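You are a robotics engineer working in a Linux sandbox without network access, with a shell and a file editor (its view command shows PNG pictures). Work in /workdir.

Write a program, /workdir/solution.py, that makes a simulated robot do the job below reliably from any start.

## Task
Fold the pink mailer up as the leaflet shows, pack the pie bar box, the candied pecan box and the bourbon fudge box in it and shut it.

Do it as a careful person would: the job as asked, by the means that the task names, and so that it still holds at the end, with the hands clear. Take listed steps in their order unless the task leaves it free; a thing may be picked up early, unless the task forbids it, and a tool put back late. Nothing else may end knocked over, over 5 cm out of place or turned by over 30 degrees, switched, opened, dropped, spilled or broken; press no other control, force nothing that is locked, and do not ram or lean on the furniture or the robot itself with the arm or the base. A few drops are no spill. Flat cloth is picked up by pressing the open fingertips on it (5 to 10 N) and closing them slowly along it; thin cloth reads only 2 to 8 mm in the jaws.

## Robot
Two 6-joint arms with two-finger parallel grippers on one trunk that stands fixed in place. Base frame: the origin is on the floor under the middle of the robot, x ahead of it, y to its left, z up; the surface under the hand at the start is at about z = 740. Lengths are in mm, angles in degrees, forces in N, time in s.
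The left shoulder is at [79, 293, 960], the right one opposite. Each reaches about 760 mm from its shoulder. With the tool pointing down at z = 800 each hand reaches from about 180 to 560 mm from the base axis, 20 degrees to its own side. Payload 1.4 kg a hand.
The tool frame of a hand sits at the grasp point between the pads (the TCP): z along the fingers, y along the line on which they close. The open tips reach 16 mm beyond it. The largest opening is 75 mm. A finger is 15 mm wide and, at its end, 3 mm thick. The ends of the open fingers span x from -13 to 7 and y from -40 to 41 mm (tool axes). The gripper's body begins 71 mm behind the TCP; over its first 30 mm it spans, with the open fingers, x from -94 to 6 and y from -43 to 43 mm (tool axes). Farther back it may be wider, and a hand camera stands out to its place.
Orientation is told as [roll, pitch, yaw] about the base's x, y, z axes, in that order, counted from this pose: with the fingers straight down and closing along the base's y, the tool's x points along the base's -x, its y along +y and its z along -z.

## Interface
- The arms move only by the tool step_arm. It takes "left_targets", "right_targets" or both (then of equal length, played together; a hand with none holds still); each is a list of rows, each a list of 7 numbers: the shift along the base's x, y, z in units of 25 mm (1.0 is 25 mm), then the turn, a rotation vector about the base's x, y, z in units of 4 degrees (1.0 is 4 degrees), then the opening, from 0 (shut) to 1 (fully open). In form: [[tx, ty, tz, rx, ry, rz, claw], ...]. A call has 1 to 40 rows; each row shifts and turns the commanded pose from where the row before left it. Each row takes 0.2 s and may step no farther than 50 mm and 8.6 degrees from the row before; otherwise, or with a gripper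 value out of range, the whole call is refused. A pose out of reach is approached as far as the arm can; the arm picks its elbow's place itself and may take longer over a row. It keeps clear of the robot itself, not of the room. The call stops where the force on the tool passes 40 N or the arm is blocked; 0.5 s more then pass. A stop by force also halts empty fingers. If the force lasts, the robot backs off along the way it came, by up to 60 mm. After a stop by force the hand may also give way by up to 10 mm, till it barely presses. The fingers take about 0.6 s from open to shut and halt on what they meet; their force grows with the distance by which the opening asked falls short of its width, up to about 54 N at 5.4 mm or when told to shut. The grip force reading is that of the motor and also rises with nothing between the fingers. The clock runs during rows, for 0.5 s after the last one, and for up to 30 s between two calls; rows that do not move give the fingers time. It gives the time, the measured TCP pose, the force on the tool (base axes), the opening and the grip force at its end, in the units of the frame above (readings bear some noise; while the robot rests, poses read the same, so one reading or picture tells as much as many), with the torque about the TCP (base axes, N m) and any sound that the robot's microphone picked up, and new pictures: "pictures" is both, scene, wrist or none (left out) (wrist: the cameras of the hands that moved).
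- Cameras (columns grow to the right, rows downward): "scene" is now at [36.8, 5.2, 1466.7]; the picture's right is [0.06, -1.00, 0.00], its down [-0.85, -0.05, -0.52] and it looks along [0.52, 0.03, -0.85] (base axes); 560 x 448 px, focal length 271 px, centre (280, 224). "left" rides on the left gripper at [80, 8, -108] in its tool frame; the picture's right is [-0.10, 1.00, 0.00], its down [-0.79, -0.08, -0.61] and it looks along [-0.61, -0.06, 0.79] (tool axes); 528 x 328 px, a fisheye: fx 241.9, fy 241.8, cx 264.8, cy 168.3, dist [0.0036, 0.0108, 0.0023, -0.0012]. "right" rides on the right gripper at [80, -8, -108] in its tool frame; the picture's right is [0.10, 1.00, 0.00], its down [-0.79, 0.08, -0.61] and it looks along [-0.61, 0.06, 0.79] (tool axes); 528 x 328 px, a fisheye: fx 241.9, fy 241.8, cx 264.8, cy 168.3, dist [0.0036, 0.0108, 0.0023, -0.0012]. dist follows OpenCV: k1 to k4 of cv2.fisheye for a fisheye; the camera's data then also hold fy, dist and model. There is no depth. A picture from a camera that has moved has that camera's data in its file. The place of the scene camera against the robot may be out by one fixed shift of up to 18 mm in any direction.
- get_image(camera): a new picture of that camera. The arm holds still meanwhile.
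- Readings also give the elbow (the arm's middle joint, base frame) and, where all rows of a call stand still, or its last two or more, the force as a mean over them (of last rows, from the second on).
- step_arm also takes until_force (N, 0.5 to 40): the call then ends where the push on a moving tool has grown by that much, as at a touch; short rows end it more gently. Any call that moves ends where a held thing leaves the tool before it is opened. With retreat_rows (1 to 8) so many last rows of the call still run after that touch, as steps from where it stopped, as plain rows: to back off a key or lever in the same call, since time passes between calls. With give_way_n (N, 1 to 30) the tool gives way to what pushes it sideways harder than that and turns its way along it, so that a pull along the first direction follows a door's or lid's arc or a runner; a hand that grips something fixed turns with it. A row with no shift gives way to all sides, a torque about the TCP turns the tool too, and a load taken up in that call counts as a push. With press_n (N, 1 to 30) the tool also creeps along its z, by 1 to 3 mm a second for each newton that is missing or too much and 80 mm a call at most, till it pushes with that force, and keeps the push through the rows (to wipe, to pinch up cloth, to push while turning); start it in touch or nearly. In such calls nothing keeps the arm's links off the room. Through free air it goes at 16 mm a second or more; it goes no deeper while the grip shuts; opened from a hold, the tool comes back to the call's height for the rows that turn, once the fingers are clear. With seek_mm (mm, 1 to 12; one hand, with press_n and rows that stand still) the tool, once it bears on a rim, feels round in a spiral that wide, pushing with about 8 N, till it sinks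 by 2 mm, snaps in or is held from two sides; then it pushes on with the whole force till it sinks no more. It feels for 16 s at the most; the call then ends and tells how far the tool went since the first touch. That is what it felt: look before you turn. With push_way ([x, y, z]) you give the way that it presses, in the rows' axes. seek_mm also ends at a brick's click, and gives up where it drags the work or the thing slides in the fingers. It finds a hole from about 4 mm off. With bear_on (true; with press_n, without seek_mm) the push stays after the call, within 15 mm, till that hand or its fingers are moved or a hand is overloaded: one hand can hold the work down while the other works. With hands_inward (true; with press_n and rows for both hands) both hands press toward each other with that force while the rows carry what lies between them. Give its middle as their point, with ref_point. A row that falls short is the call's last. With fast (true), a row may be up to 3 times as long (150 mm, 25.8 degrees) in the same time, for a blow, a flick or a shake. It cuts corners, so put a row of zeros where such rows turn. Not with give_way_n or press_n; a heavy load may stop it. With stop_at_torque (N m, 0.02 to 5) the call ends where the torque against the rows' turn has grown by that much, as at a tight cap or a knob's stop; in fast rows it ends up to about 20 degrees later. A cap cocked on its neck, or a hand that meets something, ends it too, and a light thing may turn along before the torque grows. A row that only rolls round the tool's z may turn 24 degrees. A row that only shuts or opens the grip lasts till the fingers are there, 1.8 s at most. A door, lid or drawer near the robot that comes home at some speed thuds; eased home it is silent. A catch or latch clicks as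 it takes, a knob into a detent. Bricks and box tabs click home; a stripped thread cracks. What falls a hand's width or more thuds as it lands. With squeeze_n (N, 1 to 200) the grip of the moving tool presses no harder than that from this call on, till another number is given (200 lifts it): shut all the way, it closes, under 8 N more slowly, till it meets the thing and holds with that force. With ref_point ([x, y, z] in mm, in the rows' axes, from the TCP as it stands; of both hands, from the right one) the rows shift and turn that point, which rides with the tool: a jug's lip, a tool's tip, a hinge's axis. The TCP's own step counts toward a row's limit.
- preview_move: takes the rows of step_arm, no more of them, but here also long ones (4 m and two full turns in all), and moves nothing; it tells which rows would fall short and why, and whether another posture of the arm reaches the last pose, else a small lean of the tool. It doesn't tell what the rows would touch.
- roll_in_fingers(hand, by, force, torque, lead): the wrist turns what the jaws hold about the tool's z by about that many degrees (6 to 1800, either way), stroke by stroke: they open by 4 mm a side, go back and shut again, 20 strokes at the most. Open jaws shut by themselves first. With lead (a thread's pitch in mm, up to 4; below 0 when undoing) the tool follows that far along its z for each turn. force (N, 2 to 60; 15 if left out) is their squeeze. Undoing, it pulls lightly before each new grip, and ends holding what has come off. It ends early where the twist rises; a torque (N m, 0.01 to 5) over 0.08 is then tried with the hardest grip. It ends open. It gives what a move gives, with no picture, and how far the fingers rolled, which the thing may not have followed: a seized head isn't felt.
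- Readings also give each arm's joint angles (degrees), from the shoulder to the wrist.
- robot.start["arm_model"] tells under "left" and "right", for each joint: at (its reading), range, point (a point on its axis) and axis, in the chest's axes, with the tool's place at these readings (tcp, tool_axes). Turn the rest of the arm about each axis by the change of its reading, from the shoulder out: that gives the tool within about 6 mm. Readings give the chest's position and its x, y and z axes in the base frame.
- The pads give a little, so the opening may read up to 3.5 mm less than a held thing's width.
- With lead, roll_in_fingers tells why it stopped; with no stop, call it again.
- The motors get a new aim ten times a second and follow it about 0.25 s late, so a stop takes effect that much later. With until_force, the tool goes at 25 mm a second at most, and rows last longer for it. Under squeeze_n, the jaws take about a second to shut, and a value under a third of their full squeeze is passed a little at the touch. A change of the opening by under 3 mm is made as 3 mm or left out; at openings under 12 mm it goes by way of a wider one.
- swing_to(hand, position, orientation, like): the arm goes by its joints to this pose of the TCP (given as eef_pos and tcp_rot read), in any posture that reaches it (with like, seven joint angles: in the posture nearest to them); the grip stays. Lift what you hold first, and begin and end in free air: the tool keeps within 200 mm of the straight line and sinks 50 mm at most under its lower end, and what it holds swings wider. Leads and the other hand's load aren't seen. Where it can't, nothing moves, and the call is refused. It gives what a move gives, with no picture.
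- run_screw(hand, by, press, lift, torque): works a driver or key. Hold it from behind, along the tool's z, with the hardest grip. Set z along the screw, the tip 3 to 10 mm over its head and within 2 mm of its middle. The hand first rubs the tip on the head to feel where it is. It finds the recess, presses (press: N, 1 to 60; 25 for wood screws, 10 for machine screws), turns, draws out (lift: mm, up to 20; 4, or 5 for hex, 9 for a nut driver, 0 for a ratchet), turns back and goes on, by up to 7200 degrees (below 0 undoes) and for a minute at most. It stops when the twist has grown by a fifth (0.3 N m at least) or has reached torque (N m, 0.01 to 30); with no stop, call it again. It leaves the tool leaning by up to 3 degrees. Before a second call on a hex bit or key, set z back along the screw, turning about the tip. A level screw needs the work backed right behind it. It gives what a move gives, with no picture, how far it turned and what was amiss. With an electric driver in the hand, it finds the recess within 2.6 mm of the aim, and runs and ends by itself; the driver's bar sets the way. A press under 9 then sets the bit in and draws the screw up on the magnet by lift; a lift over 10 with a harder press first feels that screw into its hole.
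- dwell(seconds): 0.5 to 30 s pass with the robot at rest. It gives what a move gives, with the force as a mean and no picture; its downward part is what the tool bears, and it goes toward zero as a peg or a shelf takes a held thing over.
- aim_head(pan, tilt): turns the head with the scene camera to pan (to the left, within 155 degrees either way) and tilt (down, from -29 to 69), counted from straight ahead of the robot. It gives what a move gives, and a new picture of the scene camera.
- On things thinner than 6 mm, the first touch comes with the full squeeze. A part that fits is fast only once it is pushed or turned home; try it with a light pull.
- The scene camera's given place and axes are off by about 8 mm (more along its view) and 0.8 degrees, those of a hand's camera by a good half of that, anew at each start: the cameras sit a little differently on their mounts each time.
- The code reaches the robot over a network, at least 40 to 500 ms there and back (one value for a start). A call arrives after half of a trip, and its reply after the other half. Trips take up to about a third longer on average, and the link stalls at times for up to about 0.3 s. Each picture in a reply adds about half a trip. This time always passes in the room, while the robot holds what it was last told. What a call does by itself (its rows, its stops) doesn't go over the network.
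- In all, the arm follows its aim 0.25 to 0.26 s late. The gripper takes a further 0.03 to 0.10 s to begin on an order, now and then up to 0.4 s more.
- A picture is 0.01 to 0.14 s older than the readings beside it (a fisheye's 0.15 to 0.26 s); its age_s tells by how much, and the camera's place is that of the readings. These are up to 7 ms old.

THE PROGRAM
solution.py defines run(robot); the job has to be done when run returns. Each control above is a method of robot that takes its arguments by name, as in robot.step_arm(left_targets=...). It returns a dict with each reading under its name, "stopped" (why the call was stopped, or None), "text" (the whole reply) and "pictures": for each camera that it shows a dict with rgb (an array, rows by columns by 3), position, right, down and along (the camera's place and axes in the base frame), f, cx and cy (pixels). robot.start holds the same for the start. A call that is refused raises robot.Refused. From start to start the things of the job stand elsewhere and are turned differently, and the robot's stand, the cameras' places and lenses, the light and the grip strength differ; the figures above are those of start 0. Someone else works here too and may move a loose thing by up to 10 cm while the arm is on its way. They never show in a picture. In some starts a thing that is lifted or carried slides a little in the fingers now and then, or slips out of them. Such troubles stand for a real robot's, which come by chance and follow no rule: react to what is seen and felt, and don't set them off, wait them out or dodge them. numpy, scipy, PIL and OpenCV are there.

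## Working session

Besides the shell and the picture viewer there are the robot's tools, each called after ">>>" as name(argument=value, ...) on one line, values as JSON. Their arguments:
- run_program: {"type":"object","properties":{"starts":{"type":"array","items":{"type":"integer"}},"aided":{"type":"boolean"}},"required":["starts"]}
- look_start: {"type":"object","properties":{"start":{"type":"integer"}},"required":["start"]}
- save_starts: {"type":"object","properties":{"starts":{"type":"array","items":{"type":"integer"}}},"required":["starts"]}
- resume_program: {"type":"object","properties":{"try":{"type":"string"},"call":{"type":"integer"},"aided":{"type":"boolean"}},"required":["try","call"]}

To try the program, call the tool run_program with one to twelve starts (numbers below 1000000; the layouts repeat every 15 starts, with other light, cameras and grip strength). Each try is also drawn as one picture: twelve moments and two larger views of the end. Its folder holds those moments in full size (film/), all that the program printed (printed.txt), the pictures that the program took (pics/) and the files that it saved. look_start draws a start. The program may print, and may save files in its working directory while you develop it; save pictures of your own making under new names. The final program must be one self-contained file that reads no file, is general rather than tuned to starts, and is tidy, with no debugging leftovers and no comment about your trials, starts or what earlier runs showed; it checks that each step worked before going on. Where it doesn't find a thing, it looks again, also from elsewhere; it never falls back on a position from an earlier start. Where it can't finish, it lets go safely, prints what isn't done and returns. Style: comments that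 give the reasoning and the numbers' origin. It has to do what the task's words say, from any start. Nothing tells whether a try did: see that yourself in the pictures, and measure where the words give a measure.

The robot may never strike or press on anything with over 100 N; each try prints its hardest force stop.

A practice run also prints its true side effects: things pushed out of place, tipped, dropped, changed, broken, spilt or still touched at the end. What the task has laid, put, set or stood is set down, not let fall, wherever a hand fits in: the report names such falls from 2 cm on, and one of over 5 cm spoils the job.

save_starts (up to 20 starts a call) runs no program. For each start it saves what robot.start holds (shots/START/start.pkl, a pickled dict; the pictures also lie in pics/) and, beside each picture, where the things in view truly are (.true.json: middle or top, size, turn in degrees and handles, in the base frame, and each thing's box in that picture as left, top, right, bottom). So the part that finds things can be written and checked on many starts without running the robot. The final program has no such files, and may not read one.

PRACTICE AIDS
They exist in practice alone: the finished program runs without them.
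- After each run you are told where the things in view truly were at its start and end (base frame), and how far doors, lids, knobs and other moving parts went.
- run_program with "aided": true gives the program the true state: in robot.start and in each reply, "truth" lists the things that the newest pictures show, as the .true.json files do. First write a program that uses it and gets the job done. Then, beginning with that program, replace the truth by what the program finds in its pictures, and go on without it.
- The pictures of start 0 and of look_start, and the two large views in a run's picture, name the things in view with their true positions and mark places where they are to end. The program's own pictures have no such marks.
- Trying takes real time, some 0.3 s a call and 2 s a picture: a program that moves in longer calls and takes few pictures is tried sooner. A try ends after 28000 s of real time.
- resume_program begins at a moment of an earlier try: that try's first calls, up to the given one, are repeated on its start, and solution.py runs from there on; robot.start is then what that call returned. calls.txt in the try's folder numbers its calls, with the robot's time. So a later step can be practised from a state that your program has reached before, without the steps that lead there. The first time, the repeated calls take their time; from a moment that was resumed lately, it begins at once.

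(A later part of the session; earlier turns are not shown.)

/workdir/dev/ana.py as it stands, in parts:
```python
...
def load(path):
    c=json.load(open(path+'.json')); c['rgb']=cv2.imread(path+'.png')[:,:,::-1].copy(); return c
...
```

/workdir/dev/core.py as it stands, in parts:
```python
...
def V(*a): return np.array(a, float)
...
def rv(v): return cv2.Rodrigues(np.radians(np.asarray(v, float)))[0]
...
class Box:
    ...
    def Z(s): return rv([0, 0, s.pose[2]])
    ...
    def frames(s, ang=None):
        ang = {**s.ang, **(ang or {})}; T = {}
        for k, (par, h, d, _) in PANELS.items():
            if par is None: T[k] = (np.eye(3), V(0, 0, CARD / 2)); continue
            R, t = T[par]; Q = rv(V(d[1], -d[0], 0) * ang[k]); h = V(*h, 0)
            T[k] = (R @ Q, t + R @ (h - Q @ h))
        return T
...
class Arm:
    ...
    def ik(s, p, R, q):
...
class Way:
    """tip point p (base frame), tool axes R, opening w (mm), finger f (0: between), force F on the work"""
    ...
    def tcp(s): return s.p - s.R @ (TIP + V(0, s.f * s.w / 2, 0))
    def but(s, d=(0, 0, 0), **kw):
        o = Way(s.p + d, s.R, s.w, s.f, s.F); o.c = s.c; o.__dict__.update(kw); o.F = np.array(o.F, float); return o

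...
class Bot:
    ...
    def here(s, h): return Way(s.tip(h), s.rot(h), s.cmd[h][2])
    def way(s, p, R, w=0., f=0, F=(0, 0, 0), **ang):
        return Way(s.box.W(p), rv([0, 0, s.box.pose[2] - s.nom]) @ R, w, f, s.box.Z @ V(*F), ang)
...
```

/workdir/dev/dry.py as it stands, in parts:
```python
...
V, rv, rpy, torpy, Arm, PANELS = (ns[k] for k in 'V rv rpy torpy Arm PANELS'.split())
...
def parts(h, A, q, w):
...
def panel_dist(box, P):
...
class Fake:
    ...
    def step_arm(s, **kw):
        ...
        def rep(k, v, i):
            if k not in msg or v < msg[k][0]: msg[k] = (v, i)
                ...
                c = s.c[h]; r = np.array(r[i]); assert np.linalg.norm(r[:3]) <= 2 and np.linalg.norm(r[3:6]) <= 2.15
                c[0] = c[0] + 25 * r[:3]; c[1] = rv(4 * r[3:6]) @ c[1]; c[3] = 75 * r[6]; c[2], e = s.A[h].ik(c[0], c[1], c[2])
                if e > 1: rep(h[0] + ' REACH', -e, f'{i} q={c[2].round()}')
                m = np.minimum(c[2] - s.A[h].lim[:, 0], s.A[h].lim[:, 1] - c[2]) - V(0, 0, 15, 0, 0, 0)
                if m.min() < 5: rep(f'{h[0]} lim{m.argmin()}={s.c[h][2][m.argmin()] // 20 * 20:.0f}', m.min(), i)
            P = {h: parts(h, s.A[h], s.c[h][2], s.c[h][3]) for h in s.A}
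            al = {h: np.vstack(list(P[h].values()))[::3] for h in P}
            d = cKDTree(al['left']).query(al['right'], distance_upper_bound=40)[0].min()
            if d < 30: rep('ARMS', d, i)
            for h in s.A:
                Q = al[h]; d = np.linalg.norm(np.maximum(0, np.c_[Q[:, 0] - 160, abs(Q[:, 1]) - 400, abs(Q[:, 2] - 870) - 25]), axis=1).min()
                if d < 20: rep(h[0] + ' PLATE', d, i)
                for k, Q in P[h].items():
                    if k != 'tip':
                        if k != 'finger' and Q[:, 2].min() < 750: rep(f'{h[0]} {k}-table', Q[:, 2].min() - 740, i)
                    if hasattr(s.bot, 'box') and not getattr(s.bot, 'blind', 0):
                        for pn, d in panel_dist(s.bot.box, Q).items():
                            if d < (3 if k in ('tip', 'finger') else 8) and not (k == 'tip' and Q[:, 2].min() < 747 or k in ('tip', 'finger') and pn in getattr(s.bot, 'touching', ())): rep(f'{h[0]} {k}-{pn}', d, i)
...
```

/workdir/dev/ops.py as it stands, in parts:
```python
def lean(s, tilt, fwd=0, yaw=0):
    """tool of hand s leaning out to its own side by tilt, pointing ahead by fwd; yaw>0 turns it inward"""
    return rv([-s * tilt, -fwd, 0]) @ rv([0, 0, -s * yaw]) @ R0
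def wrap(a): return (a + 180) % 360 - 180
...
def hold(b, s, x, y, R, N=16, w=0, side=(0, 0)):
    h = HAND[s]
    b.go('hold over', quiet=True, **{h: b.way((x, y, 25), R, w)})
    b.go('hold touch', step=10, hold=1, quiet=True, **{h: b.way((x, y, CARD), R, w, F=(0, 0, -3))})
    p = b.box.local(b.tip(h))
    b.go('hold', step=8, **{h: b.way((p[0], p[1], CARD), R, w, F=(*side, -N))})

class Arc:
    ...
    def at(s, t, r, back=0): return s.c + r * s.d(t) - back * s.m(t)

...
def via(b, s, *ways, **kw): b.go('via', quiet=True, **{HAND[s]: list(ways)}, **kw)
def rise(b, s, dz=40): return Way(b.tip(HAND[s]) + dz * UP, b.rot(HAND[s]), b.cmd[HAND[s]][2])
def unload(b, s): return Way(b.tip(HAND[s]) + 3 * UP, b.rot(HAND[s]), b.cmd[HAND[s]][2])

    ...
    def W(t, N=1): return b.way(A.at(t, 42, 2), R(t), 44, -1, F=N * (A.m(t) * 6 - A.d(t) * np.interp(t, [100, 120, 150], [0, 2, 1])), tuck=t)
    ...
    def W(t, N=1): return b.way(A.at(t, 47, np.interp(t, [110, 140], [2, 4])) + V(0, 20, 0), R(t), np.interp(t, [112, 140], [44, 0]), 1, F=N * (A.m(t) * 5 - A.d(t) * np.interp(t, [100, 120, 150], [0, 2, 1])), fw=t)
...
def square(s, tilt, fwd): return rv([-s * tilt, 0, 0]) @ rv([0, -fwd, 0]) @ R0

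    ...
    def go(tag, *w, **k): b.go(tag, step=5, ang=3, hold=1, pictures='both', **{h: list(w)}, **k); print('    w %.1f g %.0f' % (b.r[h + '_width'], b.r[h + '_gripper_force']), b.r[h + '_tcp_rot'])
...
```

```bash
cd /workdir; cat > dev/e27.py <<'E'
def job(b):
    s = 1; h = 'left'; b.blind = 0; b.touching = ('Ltop', 'Lin', 'Lout')
    R = lean(s, 0, 12, 90); W = lambda z, D=0: b.way((0, s * 96, z), R, 44, F=(0, 0, -D))
    b.go('', quiet=True, right=[unload(b, -1), rise(b, -1, 90), Way((350, -330, 920), lean(-1, 15, 10))])
    via(b, s, W(105), W(80), pictures='both')
    for D in (4, 10, 16, 22, 28):
        b.go('press', step=5, hold=2, pictures='both', left=W(68, D))
        if b.clicks: break
    via(b, s, W(110), pictures='both')
E
./mk e27 10 57 155
```

```text
time 17
```

>>> resume_program(try="057_start10", call=155, aided=true)

```text
start 10: the program ran to its end; ended at 396 s after 8 calls; force stops 0; side effects: none; picture: runs/058_start10/film.png
truly, at the start (base frame, mm): pink mailer middle [403.0, 2.0, 741.0], turned -95.0 degrees; pie bar box middle [452.0, 451.0, 750.0], turned -39.0 degrees; pink mailer inside top [407.0, 2.0, 743.0], turned -95.0 degrees; candied pecan box middle [526.0, 282.0, 750.0], turned -170.0 degrees; bourbon fudge box middle [488.0, -385.0, 750.0], turned -78.0 degrees; pink mailer left front ear middle [320.0, 139.0, 741.0], turned to -0.0 degrees (shut 90.0, open 0.0); pink mailer left inner wall middle [421.0, 206.0, 741.0], turned to 0.0 degrees (shut 90.0, open 0.0); pink mailer left wall top middle [418.0, 171.0, 741.0], turned to 0.0 degrees (shut 90.0, open 0.0); pink mailer left outer wall middle [415.0, 137.0, 741.0], turned to 0.0 degrees (shut 90.0, open 0.0); pink mailer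 right front ear middle [297.0, -117.0, 741.0], turned to -0.0 degrees (shut 90.0, open 0.0); pink mailer front wall middle [308.0, 11.0, 741.0], turned to 0.0 degrees (shut 90.0, open 0.0); pink mailer left back ear middle [508.0, 122.0, 741.0], turned to 0.0 degrees (shut 90.0, open 0.0); pink mailer right outer wall middle [390.0, -132.0, 741.0], turned to 0.0 degrees (shut 90.0, open 0.0); pink mailer right wall top middle [387.0, -167.0, 741.0], turned to 0.0 degrees (shut 90.0, open 0.0); pink mailer right inner wall middle [384.0, -201.0, 741.0], turned to 0.0 degrees (shut 90.0, open 0.0); pink mailer back wall middle [498.0, -7.0, 741.0], turned to -0.0 degrees (shut 90.0, open 0.0)
truly, at the end (base frame, mm): pink mailer middle [445.0, 15.0, 741.0], turned -70.0 degrees; pie bar box middle [452.0, 451.0, 750.0], turned -39.0 degrees; pink mailer inside top [448.0, 16.0, 743.0], turned -70.0 degrees; candied pecan box middle [510.0, 316.0, 750.0], turned 177.0 degrees; bourbon fudge box middle [488.0, -385.0, 750.0], turned -78.0 degrees; pink mailer left wall top middle [411.0, 109.0, 806.0], turned to 69.6 degrees (shut 90.0, open 0.0); pink mailer left inner wall middle [412.0, 106.0, 776.0], turned to 108.8 degrees (shut 90.0, open 0.0); pink mailer left outer wall middle [410.0, 112.0, 773.0], turned to 89.8 degrees (shut 90.0, open 0.0); pink mailer left lid wing middle [496.0, 156.0, 861.0], turned to 0.1 degrees (shut 90.0, open 0.0); pink mailer lid middle [535.0, 47.0, 860.0], turned to -24.7 degrees (shut 90.0, open 0.0); pink mailer front wall middle [384.0, -7.0, 773.0], turned to 89.3 degrees (shut 90.0, open 0.0); pink mailer back wall middle [506.0, 37.0, 773.0], turned to 87.4 degrees (shut 90.0, open 0.0); pink mailer tuck flap middle [554.0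, 54.0, 942.0], turned to 44.0 degrees (shut 90.0, open 0.0); pink mailer right wall top middle [478.0, -79.0, 805.0], turned to 89.3 degrees (shut 90.0, open 0.0); pink mailer right inner wall middle [477.0, -76.0, 774.0], turned to 90.0 degrees (shut 90.0, open 0.0); pink mailer right outer wall middle [479.0, -83.0, 773.0], turned to 89.5 degrees (shut 90.0, open 0.0)
truly, parts that move: pink mailer left front ear turns from 90 (shut) to 0 (open) degrees: -0 at the start, -0 to 90 on the way, 89.6 at the end; pink mailer left inner wall turns from 90 (shut) to 0 (open) degrees: 0 at the start, 0 to 110.4 on the way, 108.8 at the end; pink mailer left wall top turns from 90 (shut) to 0 (open) degrees: 0 at the start, 0 to 99.4 on the way, 69.6 at the end; pink mailer left outer wall turns from 90 (shut) to 0 (open) degrees: 0 at the start, 0 to 90.4 on the way, 89.8 at the end; pink mailer right front ear turns from 90 (shut) to 0 (open) degrees: -0 at the start, -0 to -0 on the way, -0 at the end; pink mailer front wall turns from 90 (shut) to 0 (open) degrees: 0 at the start, 0 to 89.3 on the way, 89.3 at the end; pink mailer left back ear turns from 90 (shut) to 0 (open) degrees: 0 at the start, 0 to 90 on the way, 89.6 at the end; pink mailer right outer wall turns from 90 (shut) to 0 (open) degrees: 0 at the start, 0 to 89.6 on the way, 89.5 at the end
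158 press l[-1,95,73]F[-0,-1,16] M445,15,19 Lbe=90 Lfe=90 Lin=109 Lout=90 Ltop=70 Rin=90 Rtop=89 bw=87 fw=89 lid=-25 tuck=44
159 press l[-2,96,72]F[1,-1,23] M445,15,19 Lbe=90 Lfe=90 Lin=109 Lout=90 Ltop=70 Rin=90 Rtop=89 bw=87 fw=89 lid=-25 tuck=44
160 press l[-3,97,70]F[-1,-2,26] M445,15,19 Lbe=90 Lfe=90 Lin=109 Lout=90 Ltop=70 Rin=90 Rtop=89 bw=87 fw=89 lid=-25 tuck=44
161 press l[-3,98,69]F[0,-1,29] M445,15,19 Lbe=90 Lfe=90 Lin=108 Lout=90 Ltop=70 Rin=90 Rtop=89 bw=87 fw=89 lid=-25 tuck=44
162 press l[-5,98,66]F[2,-1,30] M445,15,19 Lbe=90 Lfe=90 Lin=108 Lout=90 Ltop=70 Rin=90 Rtop=89 bw=87 fw=89 lid=-25 tuck=44
```

```bash
cd /workdir; cat > dev/e27.py <<'E'
def job(b):
    s = 1; h = 'left'; X = 5; b.blind = 1
    b.last['right'] = b.way((-8, -14, CARD), lean(-1, 20, 20), F=(0, 0, -13))
    W = lambda w, z, D=0: b.way((X, s * 99, z), square(s, 0, 25), w, F=(0, 0, -D))
    def go(tag, *w, **k): b.go(tag, step=4, hold=2, pictures='wrist', left=list(w), **k); print('    w %.1f g %.0f' % (b.r[h + '_width'], b.r[h + '_gripper_force']), [t.get('now') for t in b.r['truth'] if 'left' in t['name'] and 'wall' in t['name']])
    via(b, s, W(36, 36))
    go('shut', W(0, 36), squeeze_n=10)
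    for D in (8, 16, 24, 32):
        go('down', W(0, 30, D))
        if b.clicks: break
    b.go('off', step=12, pictures='both', squeeze_n=200, **{h: [b.here(h).but(w=36), b.here(h).but(w=36), b.here(h).but(90 * UP, w=36)]}); b.blind = 0
E
./mk e27 10 57 155
```

```text
    w 0.0 g 0 [109.4, 69.3, 89.9]
    w 0.0 g 0 [109.4, 69.3, 89.9]
    w 0.0 g 0 [109.4, 69.3, 89.9]
    w 0.0 g 0 [109.4, 69.3, 89.9]
    w 0.0 g 0 [109.4, 69.3, 89.9]
time 11
```

>>> resume_program(try="057_start10", call=155, aided=true)

```text
start 10: the program ran to its end; ended at 387 s after 4 calls; force stops 0; side effects: pie box is still touched; picture: runs/059_start10/film.png
truly, at the start (base frame, mm): pink mailer middle [403.0, 2.0, 741.0], turned -95.0 degrees; pie bar box middle [452.0, 451.0, 750.0], turned -39.0 degrees; pink mailer inside top [407.0, 2.0, 743.0], turned -95.0 degrees; candied pecan box middle [526.0, 282.0, 750.0], turned -170.0 degrees; bourbon fudge box middle [488.0, -385.0, 750.0], turned -78.0 degrees; pink mailer left front ear middle [320.0, 139.0, 741.0], turned to -0.0 degrees (shut 90.0, open 0.0); pink mailer left inner wall middle [421.0, 206.0, 741.0], turned to 0.0 degrees (shut 90.0, open 0.0); pink mailer left wall top middle [418.0, 171.0, 741.0], turned to 0.0 degrees (shut 90.0, open 0.0); pink mailer left outer wall middle [415.0, 137.0, 741.0], turned to 0.0 degrees (shut 90.0, open 0.0); pink mailer right front ear middle [297.0, -117.0, 741.0], turned to -0.0 degrees (shut 90.0, open 0.0); pink mailer front wall middle [308.0, 11.0, 741.0], turned to 0.0 degrees (shut 90.0, open 0.0); pink mailer left back ear middle [508.0, 122.0, 741.0], turned to 0.0 degrees (shut 90.0, open 0.0); pink mailer right outer wall middle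 [390.0, -132.0, 741.0], turned to 0.0 degrees (shut 90.0, open 0.0); pink mailer right wall top middle [387.0, -167.0, 741.0], turned to 0.0 degrees (shut 90.0, open 0.0); pink mailer right inner wall middle [384.0, -201.0, 741.0], turned to 0.0 degrees (shut 90.0, open 0.0); pink mailer back wall middle [498.0, -7.0, 741.0], turned to -0.0 degrees (shut 90.0, open 0.0)
truly, at the end (base frame, mm): pink mailer middle [445.0, 15.0, 741.0], turned -71.0 degrees; pie bar box middle [452.0, 451.0, 750.0], turned -39.0 degrees; pink mailer inside top [449.0, 17.0, 743.0], turned -71.0 degrees; candied pecan box middle [510.0, 316.0, 750.0], turned 177.0 degrees; pink mailer front wall middle [384.0, -6.0, 773.0], turned to 89.3 degrees (shut 90.0, open 0.0); pink mailer left wall top middle [412.0, 110.0, 805.0], turned to 80.4 degrees (shut 90.0, open 0.0); pink mailer right inner wall middle [477.0, -76.0, 774.0], turned to 90.0 degrees (shut 90.0, open 0.0); pink mailer right outer wall middle [479.0, -82.0, 773.0], turned to 89.6 degrees (shut 90.0, open 0.0); pink mailer back wall middle [506.0, 37.0, 773.0], turned to 88.9 degrees (shut 90.0, open 0.0); pink mailer right wall top middle [478.0, -79.0, 805.0], turned to 89.3 degrees (shut 90.0, open 0.0); pink mailer left lid wing middle [494.0, 155.0, 862.0], turned to 0.1 degrees (shut 90.0, open 0.0); pink mailer left inner wall middle [413.0, 106.0, 775.0], turned to 98.9 degrees (shut 90.0, open 0.0); pink mailer left outer wall middle [411.0, 113.0, 773.0], turned to 89.6 degrees (shut 90.0, open 0.0); pink mailer left front ear middle [378.0, 98.0, 772.0], turned to 89.6 degrees (shut 90.0, open 0.0); pink mailer lid middle [532.0, 46.0, 861.0], turned to -24.7 degrees (shut 90.0, open 0.0); pink mailer tuck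 flap middle [549.0, 52.0, 943.0], turned to 44.0 degrees (shut 90.0, open 0.0)
truly, parts that move: pink mailer left front ear turns from 90 (shut) to 0 (open) degrees: -0 at the start, -0 to 89.6 on the way, 89.6 at the end; pink mailer left inner wall turns from 90 (shut) to 0 (open) degrees: 0 at the start, 0 to 110.6 on the way, 98.9 at the end; pink mailer left wall top turns from 90 (shut) to 0 (open) degrees: 0 at the start, 0 to 80.4 on the way, 80.4 at the end; pink mailer left outer wall turns from 90 (shut) to 0 (open) degrees: 0 at the start, 0 to 90 on the way, 89.6 at the end; pink mailer right front ear turns from 90 (shut) to 0 (open) degrees: -0 at the start, -0 to -0 on the way, -0 at the end; pink mailer front wall turns from 90 (shut) to 0 (open) degrees: 0 at the start, 0 to 89.3 on the way, 89.3 at the end; pink mailer left back ear turns from 90 (shut) to 0 (open) degrees: 0 at the start, 0 to 0 on the way, 0 at the end; pink mailer right outer wall turns from 90 (shut) to 0 (open) degrees: 0 at the start, 0 to 89.6 on the way, 89.6 at the end
157 shut l[3,96,34]F[3,-2,3] M445,15,19 Lfe=90 Lin=111 Lout=90 Ltop=69 Rin=90 Rout=90 Rtop=89 bw=87 fw=89 lid=-25
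    w 9.4 g 17 [110.6, 90.0, 69.4]
158 down l[3,98,31]F[-1,-0,16] M445,15,19 Lfe=90 Lin=100 Lout=90 Ltop=80 Rin=90 Rout=90 Rtop=89 bw=88 fw=89 lid=-25 heard: click, click
    w 9.4 g 12 [99.9, 89.7, 80.4]
159 off l[3,96,118]F[-0,0,-1] M445,15,19 Lfe=90 Lin=99 Lout=90 Ltop=80 Rin=90 Rout=90 Rtop=89 bw=89 fw=89 lid=-25 tuck=44
```

```bash
cd /workdir
cat dev/srch.py | head -30; cat > tmp/l.py <<'E'
import sys,pickle,numpy as np
sys.argv=['x']; exec(open('dev/dry.py').read().split("if __name__")[0]); globals().update(ns)
st=pickle.load(open('shots/10/start.pkl','rb')); A=Arm(st,'right'); bx=Box(430,0,0)
for k in bx.ang: bx.ang[k]=90
bx.ang.update(Lwing=0,Rwing=0,tuck=44)
for X,Y,tilt,fwd in ((0,-15,20,20),(15,-15,20,20),(25,-10,20,20),(0,-10,15,10),(-15,-10,15,10),(10,-10,15,15)):
    w=Way(bx.W(X,Y,3),lean(-1,tilt,fwd)); q,e=A.ik(w.tcp(),w.R,A.q0); P=parts('right',A,q,0); o=[]
    for lam in range(-40,20,2):
        bx.ang['lid']=lam
        c=[(k,pn) for k,Q in P.items() for pn,d in panel_dist(bx,Q).items() if d<2.5 and pn in('lid','tuck','Rwing','Lwing')]
        if c: print(X,Y,tilt,fwd,lam,c,{(k,pn):round(d) for k,Q in P.items() for pn,d in panel_dist(bx,Q).items() if pn not in('lid','tuck','base')}); break
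E
python3 tmp/l.py
```

```text
import sys; sys.path.insert(0,'dev'); sys.argv=sys.argv[:1]
import itertools, pickle, numpy as np
import dry; from dry import *
globals().update({k:v for k,v in ns.items() if not k.startswith('__')})
st=pickle.load(open('shots/10/start.pkl','rb')); A={h:Arm(st,h) for h in SIDE}
Q0={h:np.array(st[h+'_joint angles'])[A[h].use] for h in SIDE}
def cloud(h,way):
    q,e=A[h].ik(way.tcp(),way.R,Q0[h])
    if e>1: q,e=A[h].ik(way.tcp(),way.R,q)
    m=(np.minimum(q-A[h].lim[:,0],A[h].lim[:,1]-q)-V(0,0,15,0,0,0)).min()
    return parts(h,A[h],q,way.w),(m if e<1 else -99),q
def clear(box,P,skip=('tip',),ign=('base',)):
    best=(99,'')
    for k,Q in P.items():
        if k in skip: continue
        for pn,d in panel_dist(box,Q).items():
            if pn not in ign: best=min(best,(d,k+'-'+pn))
    return best
0 -15 20 20 -18 [('body', 'lid')] {('finger', 'bw'): 13, ('finger', 'Lwing'): 114, ('finger', 'Ltop'): 105, ('finger', 'Rwing'): 24, ('finger', 'Rtop'): 31, ('body', 'fw'): 119, ('body', 'bw'): 17, ('body', 'Lwing'): 116, ('body', 'Ltop'): 100, ('body', 'Rfe'): 19, ('body', 'Rbe'): 28, ('body', 'Rwing'): 7, ('body', 'Rout'): 26, ('body', 'Rtop'): 11, ('body', 'Rin'): 11, ('cam', 'fw'): 46, ('cam', 'Ltop'): 168, ('cam', 'Rtop'): 63, ('wrist', 'fw'): 144, ('wrist', 'bw'): 123, ('wrist', 'Rfe'): 144, ('wrist', 'Rbe'): 134, ('wrist', 'Rout'): 143, ('wrist', 'Rin'): 122, ('arm', 'fw'): 153, ('arm', 'Rfe'): 155, ('arm', 'Rbe'): 186, ('arm', 'Rout'): 152, ('arm', 'Rin'): 155}
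15 -15 20 20 -40 [('finger', 'lid'), ('body', 'lid')] {('tip', 'Lwing'): 117, ('tip', 'Rwing'): 81, ('finger', 'bw'): 3, ('finger', 'Lwing'): 108, ('finger', 'Ltop'): 105, ('finger', 'Rwing'): 24, ('finger', 'Rtop'): 31, ('body', 'bw'): 12, ('body', 'Lwing'): 121, ('body', 'Ltop'): 100, ('body', 'Rfe'): 20, ('body', 'Rbe'): 27, ('body', 'Rwing'): 6, ('body', 'Rout'): 26, ('body', 'Rtop'): 11, ('body', 'Rin'): 11, ('cam', 'fw'): 40, ('cam', 'Ltop'): 162, ('cam', 'Rtop'): 50, ('wrist', 'fw'): 144, ('wrist', 'bw'): 113, ('wrist', 'Rfe'): 146, ('wrist', 'Rbe'): 133, ('wrist', 'Rout'): 138, ('wrist', 'Rin'): 122, ('arm', 'fw'): 152, ('arm', 'Rfe'): 154, ('arm', 'Rbe'): 178, ('arm', 'Rout'): 151, ('arm', 'Rin'): 153}
25 -10 20 20 -40 [('finger', 'lid'), ('body', 'lid')] {('tip', 'Lwing'): 110, ('tip', 'Rwing'): 82, ('finger', 'bw'): 0, ('finger', 'Lwing'): 99, ('finger', 'Ltop'): 100, ('finger', 'Rwing'): 30, ('finger', 'Rtop'): 36, ('body', 'bw'): 9, ('body', 'Lwing'): 97, ('body', 'Ltop'): 95, ('body', 'Rfe'): 75, ('body', 'Rbe'): 39, ('body', 'Rwing'): 7, ('body', 'Rout'): 78, ('body', 'Rtop'): 15, ('body', 'Rin'): 16, ('cam', 'fw'): 36, ('cam', 'Ltop'): 154, ('cam', 'Rtop'): 45, ('wrist', 'fw'): 149, ('wrist', 'bw'): 108, ('wrist', 'Rfe'): 149, ('wrist', 'Rbe'): 149, ('wrist', 'Rout'): 144, ('wrist', 'Rin'): 130, ('arm', 'fw'): 160, ('arm', 'Rfe'): 154, ('arm', 'Rbe'): 172, ('arm', 'Rout'): 150, ('arm', 'Rin'): 151}
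0 -10 15 10 -40 [('finger', 'lid'), ('body', 'lid')] {('tip', 'Lwing'): 115, ('tip', 'Rwing'): 92, ('finger', 'bw'): 2, ('finger', 'Lwing'): 94, ('finger', 'Ltop'): 95, ('finger', 'Rwing'): 37, ('finger', 'Rtop'): 42, ('body', 'bw'): 9, ('body', 'Lwing'): 82, ('body', 'Ltop'): 98, ('body', 'Rfe'): 129, ('body', 'Rbe'): 126, ('body', 'Rwing'): 17, ('body', 'Rout'): 129, ('body', 'Rtop'): 24, ('body', 'Rin'): 104, ('cam', 'fw'): 56, ('wrist', 'fw'): 172, ('wrist', 'bw'): 101, ('wrist', 'Rfe'): 164, ('wrist', 'Rbe'): 160, ('wrist', 'Rout'): 155, ('wrist', 'Rin'): 155, ('arm', 'fw'): 183, ('arm', 'Rfe'): 167, ('arm', 'Rbe'): 172, ('arm', 'Rout'): 167, ('arm', 'Rin'): 161}
-15 -10 15 10 -24 [('body', 'lid')] {('finger', 'bw'): 9, ('finger', 'Lwing'): 96, ('finger', 'Ltop'): 95, ('finger', 'Rwing'): 37, ('finger', 'Rtop'): 42, ('body', 'bw'): 12, ('body', 'Lwing'): 92, ('body', 'Ltop'): 98, ('body', 'Rfe'): 126, ('body', 'Rbe'): 129, ('body', 'Rwing'): 19, ('body', 'Rout'): 129, ('body', 'Rtop'): 24, ('body', 'Rin'): 104, ('cam', 'fw'): 60, ('wrist', 'fw'): 160, ('wrist', 'bw'): 107, ('wrist', 'Rfe'): 162, ('wrist', 'Rbe'): 162, ('wrist', 'Rout'): 155, ('wrist', 'Rin'): 155, ('arm', 'fw'): 171, ('arm', 'Rfe'): 166, ('arm', 'Rbe'): 177, ('arm', 'Rout'): 162, ('arm', 'Rin'): 162}
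10 -10 15 15 -40 [('finger', 'lid'), ('body', 'lid')] {('tip', 'Lwing'): 112, ('tip', 'Rwing'): 88, ('finger', 'bw'): 3, ('finger', 'Lwing'): 95, ('finger', 'Ltop'): 95, ('finger', 'Rwing'): 36, ('finger', 'Rtop'): 42, ('body', 'bw'): 13, ('body', 'Lwing'): 88, ('body', 'Ltop'): 93, ('body', 'Rfe'): 128, ('body', 'Rbe'): 127, ('body', 'Rwing'): 17, ('body', 'Rout'): 129, ('body', 'Rtop'): 23, ('body', 'Rin'): 103, ('cam', 'fw'): 49, ('wrist', 'fw'): 164, ('wrist', 'bw'): 107, ('wrist', 'Rfe'): 161, ('wrist', 'Rbe'): 160, ('wrist', 'Rout'): 153, ('wrist', 'Rin'): 153, ('arm', 'fw'): 175, ('arm', 'Rfe'): 165, ('arm', 'Rbe'): 175, ('arm', 'Rout'): 160, ('arm', 'Rin'): 160}
```

```bash
cd /workdir; cat >> dev/ops.py <<'E'

def fold_wing(b, s, most):
    h = HAND[s]; n = 'LR'[s < 0] + 'wing'; b.touching = (n,)
    def R(t): return rv([0, 0, s * np.interp(t, [0, 70, 150], [15, 15, 35])]) @ lean(s, 54)
    def W(t, N=2.5, d=40):
        ang = {n: t, 'lid': np.interp(t, [60, 110, 150], [-18, -24, -34])}
        return b.way(b.box.at(n, 200, s * (92 + d), -np.interp(t, [0, 60, 120], [9, 5, 7]), **ang), R(t), F=N * b.box.frames(ang)[n][0][:, 2], **ang)
    start = W(0, 0).but(b.box.Z @ V(30, 0, -10))
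    via(b, s, b.way((30, s * 200, 150), R(0)), start.but(b.box.Z @ V(0, s * 50, 10)), start)
    for T in ((0, 20, 40, 60), (80, 100), np.linspace(100, most, 4)[1:]):
        b.go(n, step=12, hold=1, pictures='both', **{h: [W(t) for t in T]})
    b.go('back', step=18, pictures='both', **{h: [W(t, 0) for t in np.linspace(most, 65, 5)[1:]] + [b.way((0, s * 190, 150), R(60), lid=-25)]})
E
cat > dev/e28.py <<'E'
def job(b):
    s = 1; h = 'left'; X = 5; b.blind = 1
    b.last['right'] = b.way((-8, -14, CARD), lean(-1, 20, 20), F=(0, 0, -13))
    W = lambda w, z, D=0: b.way((X, s * 99, z), square(s, 0, 25), w, F=(0, 0, -D))
    b.go('home', step=4, hold=1, pictures='wrist', left=W(0, 22, 12))
    b.go('off', step=12, squeeze_n=200, **{h: [b.here(h).but(w=36), b.here(h).but(w=36), W(36, 110)]}); b.blind = 0
    fold_wing(b, 1, 125)
    RH = lean(1, 20, 20)
    b.go('', quiet=True, right=[unload(b, -1), b.way((-12, -20, 60), lean(-1, 20, 20)), b.way((-30, -60, 130), lean(-1, 20, 20)), b.way((0, -200, 150), lean(-1, 30, 15))])
    via(b, 1, b.way((-40, 120, 140), RH), b.way((-30, 40, 110), RH), b.way((-10, 18, 60), RH))
    hold(b, 1, 0, 15, RH, 13)
    fold_wing(b, -1, 150)
    b.go('', pictures='scene', left=[unload(b, 1), b.way((-12, 20, 60), RH), b.way((-40, 40, 120), RH), b.way((-60, 200, 150), lean(1, 30, 15))])
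E
./mk e28 10 59 158
```

```text
  ! 169 hold touch l body-lid 7@2 /4
  ! 171 via r lim3=80 1@2; r REACH -84@9 q=[ 4. 76. 24. 76. 36.  3.] /13
```

```bash
cd /workdir; python3 - <<'E'
import sys,pickle,numpy as np
sys.argv=['x']; exec(open('dev/dry.py').read().split("if __name__")[0]); globals().update(ns)
st=pickle.load(open('shots/10/start.pkl','rb')); A=Arm(st,'right'); print(A.lim,A.q0); bx=Box(445,15,19)
for p in ((30,-200,150),(125,-182,130),(125,-132,120)):
  for tilt,yaw in ((54,15),(45,15),(45,30),(35,30),(54,30)):
    w=Way(bx.W(p),bx.Z@rv([0,0,-yaw])@lean(-1,tilt)); q,e=A.ik(w.tcp(),w.R,A.q0); print(p,bx.W(p),tilt,yaw,q,round(e))
E
```

```text
[[-148.  173.]
 [ -88.  118.]
 [   2.  175.]
 [ -88.   88.]
 [   2.  178.]
 [-118.  118.]] [42.8 14.4 84.7 80.6 90.2 42.5]
(30, -200, 150) [ 538.5 -164.3  890. ] 54 15 [-0.9 80.9  7.4 88.  36.2 -7.6] 23
(30, -200, 150) [ 538.5 -164.3  890. ] 45 15 [ 1.1 81.   2.  88.  45.  -3.6] 22
(30, -200, 150) [ 538.5 -164.3  890. ] 45 30 [ 0.1 53.8 55.6 59.8 46.1 15.5] 0
(30, -200, 150) [ 538.5 -164.3  890. ] 35 30 [ 2.8 56.  46.7 67.8 56.2 16.7] 0
(30, -200, 150) [ 538.5 -164.3  890. ] 54 30 [-2.  53.3 61.5 53.1 37.  15. ] 0
(125, -182, 130) [ 622.4 -116.4  870. ] 54 15 [ 3.6 72.2 31.5 68.7 36.   5.9] 71
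(125, -182, 130) [ 622.4 -116.4  870. ] 45 15 [ 5.4 72.5 27.  75.6 45.2  4.4] 82
(125, -182, 130) [ 622.4 -116.4  870. ] 45 30 [ 4.8 69.8 31.5 60.4 47.3 24. ] 32
(125, -182, 130) [ 622.4 -116.4  870. ] 35 30 [ 7.  71.  25.2 70.  57.  22.6] 50
(125, -182, 130) [ 622.4 -116.4  870. ] 54 30 [ 3.  86.5  2.  71.8 38.4 24. ] 25
(125, -132, 120) [606.2 -69.1 860. ] 54 15 [ 8.2 73.6 30.7 64.6 36.4 11.5] 57
(125, -132, 120) [606.2 -69.1 860. ] 45 15 [10.  74.  25.6 71.8 45.4 10.3] 67
(125, -132, 120) [606.2 -69.1 860. ] 45 30 [ 9.6 71.2 30.6 57.3 48.7 29.1] 19
(125, -132, 120) [606.2 -69.1 860. ] 35 30 [11.9 72.8 23.3 67.6 58.2 27.9] 38
(125, -132, 120) [606.2 -69.1 860. ] 54 30 [ 7.9 88.4  2.  66.7 40.1 30.7] 6
```

```bash
cd /workdir; cat >> dev/ops.py <<'E'

def move_box(b, s, goal):
    h = HAND[s]; t = b.box.ang['fw']; A = Arc((-64, 45 * s, 1), (-1, 0, 0)); R = lean(s, 10, 90 - t, 90); b.touching = ('fw',)
    via(b, s, b.way(A.at(t, 115), R, 40), b.way(A.at(t, 38), R, 40))
    b.go('pinch', hold=2, squeeze_n=40, **{h: b.way(A.at(t, 38), R, 0)})
    p0 = b.box.pose.copy(); ways = []
    for k in np.linspace(0, 1, 4)[1:]:
        b.box.pose = p0 + k * V(*(goal[:2] - p0[:2]), wrap(goal[2] - p0[2])); ways.append(b.way(A.at(t, 38) + 2 * UP, R, 0))
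    b.blind = 1; b.go('move', step=12, ang=4, hold=1, pictures='scene', **{h: ways}); b.blind = 0
    via(b, s, b.here(h).but(w=40), b.here(h).but(w=40), b.way(A.at(t, 115), R, 40), squeeze_n=200, pictures='scene')
def enter(b, s):
    RH = lean(s, 20, 20); via(b, s, b.way((-40, s * 110, 140), RH), b.way((-30, s * 40, 110), RH), b.way((-10, s * 18, 60), RH)); hold(b, s, 0, s * 15, RH, 13)
def leave(b, s):
    RH = lean(s, 20, 20); via(b, s, unload(b, s), b.way((-12, s * 20, 60), RH), b.way((-40, s * 40, 120), RH), b.way((-50, s * 220, 150), lean(s, 25, 15)), pictures='scene'); b.last.pop(HAND[s])
E
cat > dev/e28.py <<'E'
def job(b):
    s = 1; h = 'left'; X = 5; b.blind = 1
    b.last['right'] = b.way((-8, -14, CARD), lean(-1, 20, 20), F=(0, 0, -13))
    W = lambda w, z, D=0: b.way((X, s * 99, z), square(s, 0, 25), w, F=(0, 0, -D))
    b.go('home', step=4, hold=1, pictures='wrist', left=W(0, 22, 12))
    b.go('off', step=12, squeeze_n=200, **{h: [b.here(h).but(w=36), b.here(h).but(w=36), W(36, 110)]}); b.blind = 0
    leave(b, -1); move_box(b, 1, V(385, 0, 0)); via(b, 1, b.way((-50, 220, 150), lean(1, 25, 15)))
    enter(b, -1); fold_wing(b, 1, 125); leave(b, -1)
    enter(b, 1); fold_wing(b, -1, 150); leave(b, 1)
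E
sed -i 's/np.interp(t, \[0, 70, 150\], \[15, 15, 35\])/np.interp(t, [0, 70, 150], [28, 22, 35])/' dev/ops.py
./mk e28 10 59 158
```

```text
  ! 169 hold touch r body-lid 7@2 /4
  ! 172 Lwing r body-lid 4@2 /10
  ! 175 back r body-lid 5@3 /10
  ! 179 hold touch l body-lid 7@2 /4
  ! 182 Rwing l body-lid 4@2; l body-Lwing 7@2 /10
  ! 185 back l body-lid 5@4; l body-Lwing 7@4 /11
time 71
```

>>> resume_program(try="059_start10", call=158, aided=true)

```text
start 10: the program ran to its end; ended at 455 s after 28 calls; force stops 0; side effects: none; picture: runs/060_start10/film.png
truly, at the start (base frame, mm): pink mailer middle [403.0, 2.0, 741.0], turned -95.0 degrees; pie bar box middle [452.0, 451.0, 750.0], turned -39.0 degrees; pink mailer inside top [407.0, 2.0, 743.0], turned -95.0 degrees; candied pecan box middle [526.0, 282.0, 750.0], turned -170.0 degrees; bourbon fudge box middle [488.0, -385.0, 750.0], turned -78.0 degrees; pink mailer left front ear middle [320.0, 139.0, 741.0], turned to -0.0 degrees (shut 90.0, open 0.0); pink mailer left inner wall middle [421.0, 206.0, 741.0], turned to 0.0 degrees (shut 90.0, open 0.0); pink mailer left wall top middle [418.0, 171.0, 741.0], turned to 0.0 degrees (shut 90.0, open 0.0); pink mailer left outer wall middle [415.0, 137.0, 741.0], turned to 0.0 degrees (shut 90.0, open 0.0); pink mailer right front ear middle [297.0, -117.0, 741.0], turned to -0.0 degrees (shut 90.0, open 0.0); pink mailer front wall middle [308.0, 11.0, 741.0], turned to 0.0 degrees (shut 90.0, open 0.0); pink mailer left back ear middle [508.0, 122.0, 741.0], turned to 0.0 degrees (shut 90.0, open 0.0); pink mailer right outer wall middle [390.0, -132.0, 741.0], turned to 0.0 degrees (shut 90.0, open 0.0); pink mailer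 right wall top middle [387.0, -167.0, 741.0], turned to 0.0 degrees (shut 90.0, open 0.0); pink mailer right inner wall middle [384.0, -201.0, 741.0], turned to 0.0 degrees (shut 90.0, open 0.0); pink mailer back wall middle [498.0, -7.0, 741.0], turned to -0.0 degrees (shut 90.0, open 0.0)
truly, at the end (base frame, mm): pink mailer middle [391.0, 9.0, 741.0], turned -85.0 degrees; pie bar box middle [452.0, 451.0, 750.0], turned -39.0 degrees; pink mailer inside top [395.0, 9.0, 743.0], turned -85.0 degrees; candied pecan box middle [510.0, 316.0, 750.0], turned 177.0 degrees; bourbon fudge box middle [488.0, -385.0, 750.0], turned -78.0 degrees; pink mailer right lid wing middle [476.0, -84.0, 871.0], turned to 67.6 degrees (shut 90.0, open 0.0); pink mailer right wall top middle [400.0, -91.0, 805.0], turned to 89.1 degrees (shut 90.0, open 0.0); pink mailer right outer wall middle [401.0, -94.0, 773.0], turned to 89.6 degrees (shut 90.0, open 0.0); pink mailer right inner wall middle [400.0, -87.0, 774.0], turned to 90.3 degrees (shut 90.0, open 0.0); pink mailer left wall top middle [381.0, 109.0, 805.0], turned to 81.7 degrees (shut 90.0, open 0.0); pink mailer left lid wing middle [457.0, 120.0, 870.0], turned to 58.5 degrees (shut 90.0, open 0.0); pink mailer left outer wall middle [381.0, 112.0, 773.0], turned to 89.6 degrees (shut 90.0, open 0.0); pink mailer left inner wall middle [382.0, 105.0, 774.0], turned to 97.6 degrees (shut 90.0, open 0.0); pink mailer lid middle [484.0, 18.0, 860.0], turned to -26.6 degrees (shut 90.0, open 0.0); pink mailer tuck flap middle [505.0, 20.0, 942.0], turned to 43.5 degrees (shut 90.0, open 0.0); pink mailer front wall middle [327.0, 3.0, 773.0], turned to 90.0 degrees (shut 90.0, open 0.0)
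truly, parts that move: pink mailer left front ear turns from 90 (shut) to 0 (open) degrees: -0 at the start, -0 to 89.6 on the way, 89.6 at the end; pink mailer left inner wall turns from 90 (shut) to 0 (open) degrees: 0 at the start, 0 to 110.6 on the way, 97.6 at the end; pink mailer left wall top turns from 90 (shut) to 0 (open) degrees: 0 at the start, 0 to 81.7 on the way, 81.7 at the end; pink mailer left outer wall turns from 90 (shut) to 0 (open) degrees: 0 at the start, 0 to 90 on the way, 89.6 at the end; pink mailer right front ear turns from 90 (shut) to 0 (open) degrees: -0 at the start, -0 to 89.6 on the way, 89.6 at the end; pink mailer front wall turns from 90 (shut) to 0 (open) degrees: 0 at the start, 0 to 90 on the way, 90 at the end; pink mailer left back ear turns from 90 (shut) to 0 (open) degrees: 0 at the start, 0 to 0 on the way, 0 at the end; pink mailer right outer wall turns from 90 (shut) to 0 (open) degrees: 0 at the start, 0 to 89.6 on the way, 89.6 at the end
159 home l[3,98,22]F[-2,-0,15] M445,15,19 Lfe=90 Lin=99 Lout=90 Ltop=81 Rin=90 Rout=90 Rtop=89 bw=89 fw=89 lid=-25
160 off l[3,97,108]F[0,-1,-2] M445,15,19 Lfe=90 Lin=98 Lout=90 Ltop=82 Rin=90 Rout=90 Rtop=89 bw=89 fw=89 lid=-25
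163 pinch l[-65,45,39]F[-2,2,1] M448,21,24 Lfe=90 Lin=98 Lout=90 Ltop=82 Rin=90 Rout=90 Rtop=89 bw=89 fw=90 lid=-25
164 move l[-64,42,40]F[4,-2,-1] M391,9,6 Lfe=90 Lin=98 Lout=90 Ltop=82 Rin=90 Rout=90 Rtop=89 bw=89 fw=90 lid=-25
170 hold r[-10,-18,3]F[-0,-5,27] M391,9,5 Lfe=90 Lin=98 Lout=90 Ltop=82 Rin=90 Rout=90 Rtop=89 bw=89 fw=90 lid=-25
172 Lwing l[59,116,141]F[3,4,-2] M391,9,5 Lfe=90 Lin=98 Lout=90 Ltop=82 Lwing=45 Rfe=90 Rin=90 Rout=90 Rtop=89 bw=91 fw=90 lid=-14
173 Lwing l[52,89,147]F[-1,2,-1] M391,9,5 Lfe=90 Lin=98 Ltop=82 Lwing=96 Rfe=90 Rin=90 Rout=90 Rtop=89 bw=91 fw=90 lid=-22 tuck=44
174 Lwing l[64,73,148]F[0,1,1] M391,9,5 Lfe=90 Lin=98 Ltop=82 Lwing=116 Rfe=90 Rin=90 Rout=90 Rtop=89 bw=90 fw=90 lid=-29 tuck=44
175 back l[0,190,150]F[4,1,-1] M391,9,5 Lin=98 Lout=90 Ltop=82 Lwing=59 Rin=90 Rout=90 Rtop=89 bw=90 fw=90 lid=-25
180 hold l[-9,17,5]F[0,6,24] M391,9,5 Lin=98 Lout=90 Ltop=82 Lwing=59 Rin=90 Rout=90 Rtop=89 bw=90 fw=90 lid=-25
182 Rwing r[56,-120,136]F[3,-4,-2] M391,9,5 Lfe=90 Lin=98 Lout=90 Ltop=82 Rfe=90 Rin=90 Rout=90 Rtop=89 Rwing=42 bw=91 fw=90
183 Rwing r[52,-93,142]F[4,-3,-1] M391,9,5 Lfe=90 Lin=98 Lout=90 Ltop=82 Rin=90 Rout=90 Rtop=89 Rwing=89 bw=91 fw=90 lid=-17
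184 Rwing r[79,-64,135]F[-4,-4,2] M391,9,5 Lin=98 Lout=90 Ltop=82 Rin=90 Rout=90 Rtop=89 Rwing=133 bw=89 fw=90 lid=-36 tuck=44
185 back r[-0,-191,145]F[3,-1,-1] M391,9,5 Lin=98 Lout=90 Ltop=82 Lwing=58 Rin=90 Rout=90 Rtop=89 Rwing=68 bw=89 fw=90 lid=-27
```

```bash
cd /workdir; cat > dev/e29.py <<'E'
def job(b):
    RL = lean(1, 0, 50, 0) @ rv([0, 0, 90]); RL = rv([0, 0, -15]) @ RL; b.touching = ('fw', 'tuck', 'lid')
    via(b, 1, b.way((-80, 150, 130), lean(1, 5, 30, 45)), b.way((-60, 45, 95), RL))
    b.go('touch', step=8, hold=1, left=b.way((-56, 42, 60), RL, F=(0, 0, -3)))
    b.go('hold', step=8, hold=1, pictures='both', left=b.way((-56, 42, 60), RL, F=(0, 0, -9)))
    def W(lam, t, N=2, r=25):
        ang = dict(lid=lam, tuck=t); R = lean(-1, 8, np.interp(lam, [-26, 20, 66], [12, 5, 15]), 90)
        f = 1 if (R[:, 1] @ V(-1, 0, 0)) > 0 else -1
        return b.way(b.box.at('tuck', 251 + r, -45, -2.5, **ang), R, 40, f, F=N * b.box.frames(ang)['tuck'][0][:, 2], **ang)
    S = W(-26, 44, 0).but(b.box.Z @ V(22, 0, 0))
    via(b, -1, b.way((20, -180, 270), lean(-1, 8, 12, 45), 40), S.but(65 * UP), S, pictures='both')
    for T in (((-26, 44), (-10, 62)), ((0, 70), (10, 75)), ((20, 80),), ((30, 85),), ((40, 90),), ((50, 95),), ((58, 100),), ((66, 105),), ((73, 105),)):
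        b.go('shut', step=10, hold=1, pictures='both', right=[W(*t) for t in T])
E
./mk e29 10 60 186
```

```text
  ! 188 touch l PLATE 4@4 /6
  ! 190 via r lim3=80 0@16; r REACH -47@21 q=[ 33.  64.   2.  88.  89. -62.]; r lim2=0 -15@17 /25
```

```bash
cd /workdir; sed -i 's/R = lean(-1, 8, np.interp(lam, \[-26, 20, 66\], \[12, 5, 15\]), 90)/R = lean(-1, np.interp(lam, [-26, 66], [35, 20]), np.interp(lam, [-26, 20, 66], [22, 5, 15]), 90)/; s/b.way((20, -180, 270), lean(-1, 8, 12, 45), 40), S.but(65 \* UP), S/b.way((20, -200, 240), lean(-1, 30, 22, 45), 40), S.but(b.box.Z @ V(0, -120, 20)), S.but(b.box.Z @ V(25, -40, 20)), S/; s/V(22, 0, 0)/V(40, 0, 0)/; s/rv(\[0, 0, -15\]) @ RL/rv([0, 0, -25]) @ RL/' dev/e29.py; ./mk e29 10 60 186
```

```text
  ! 188 touch l PLATE 4@4 /6
  ! 198 shut ARMS 19@1 /3
  ! 199 shut ARMS 10@1 /3
time 30
```

```bash
cd /workdir; sed -i 's/^def job(b):/def job(b):\n    move_box(b, 1, V(410, 20, -35))/; s/rv(\[0, 0, -25\]) @ RL/rv([0, 0, -10]) @ RL/; s/b.way((-80, 150, 130), lean(1, 5, 30, 45)), //; s/251 + r, -45/251 + r, -55/; s/\[35, 20\]/[30, 25]/;s/\[22, 5, 15\]/[12, 0, 10]/' dev/e29.py; ./mk e29 10 60 186
```

```text
  ! 191 via l lim2=140 5@8 /9
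  ! 201 shut ARMS 27@1 /3
  ! 202 shut ARMS 13@1 /3
  ! 203 shut ARMS 6@1 /3
time 39
```

```bash
cd /workdir; python3 - <<'E'
s=open('dev/dry.py').read()
s=s.replace("if d < 30: rep('ARMS', d, i)","""if d < 30:
                d, k = min((cKDTree(P['left'][a][::2]).query(P['right'][c][::2], distance_upper_bound=40)[0].min(), a + '/' + c) for a in P['left'] for c in P['right']); rep('ARMS ' + k, d, i)""")
open('dev/dry.py','w').write(s)
E
./mk e29 10 60 186
```

```text
  ! 191 via l lim2=140 5@8 /9
  ! 201 shut ARMS wrist/body 30@1 /3
  ! 202 shut ARMS body/finger 16@1 /3
  ! 203 shut ARMS body/finger 10@1 /3
time 39
```

```bash
cd /workdir; sed -i 's/@ rv(\[0, 0, 90\])/@ rv([0, 0, -90])/; s/via(b, 1, b.way((-60, 45, 95), RL))/via(b, 1, b.way((-80, 60, 130), lean(1, 5, 25, 0)), b.way((-60, 45, 95), RL))/' dev/e29.py; ./mk e29 10 60 186
```

```text
time 43
```

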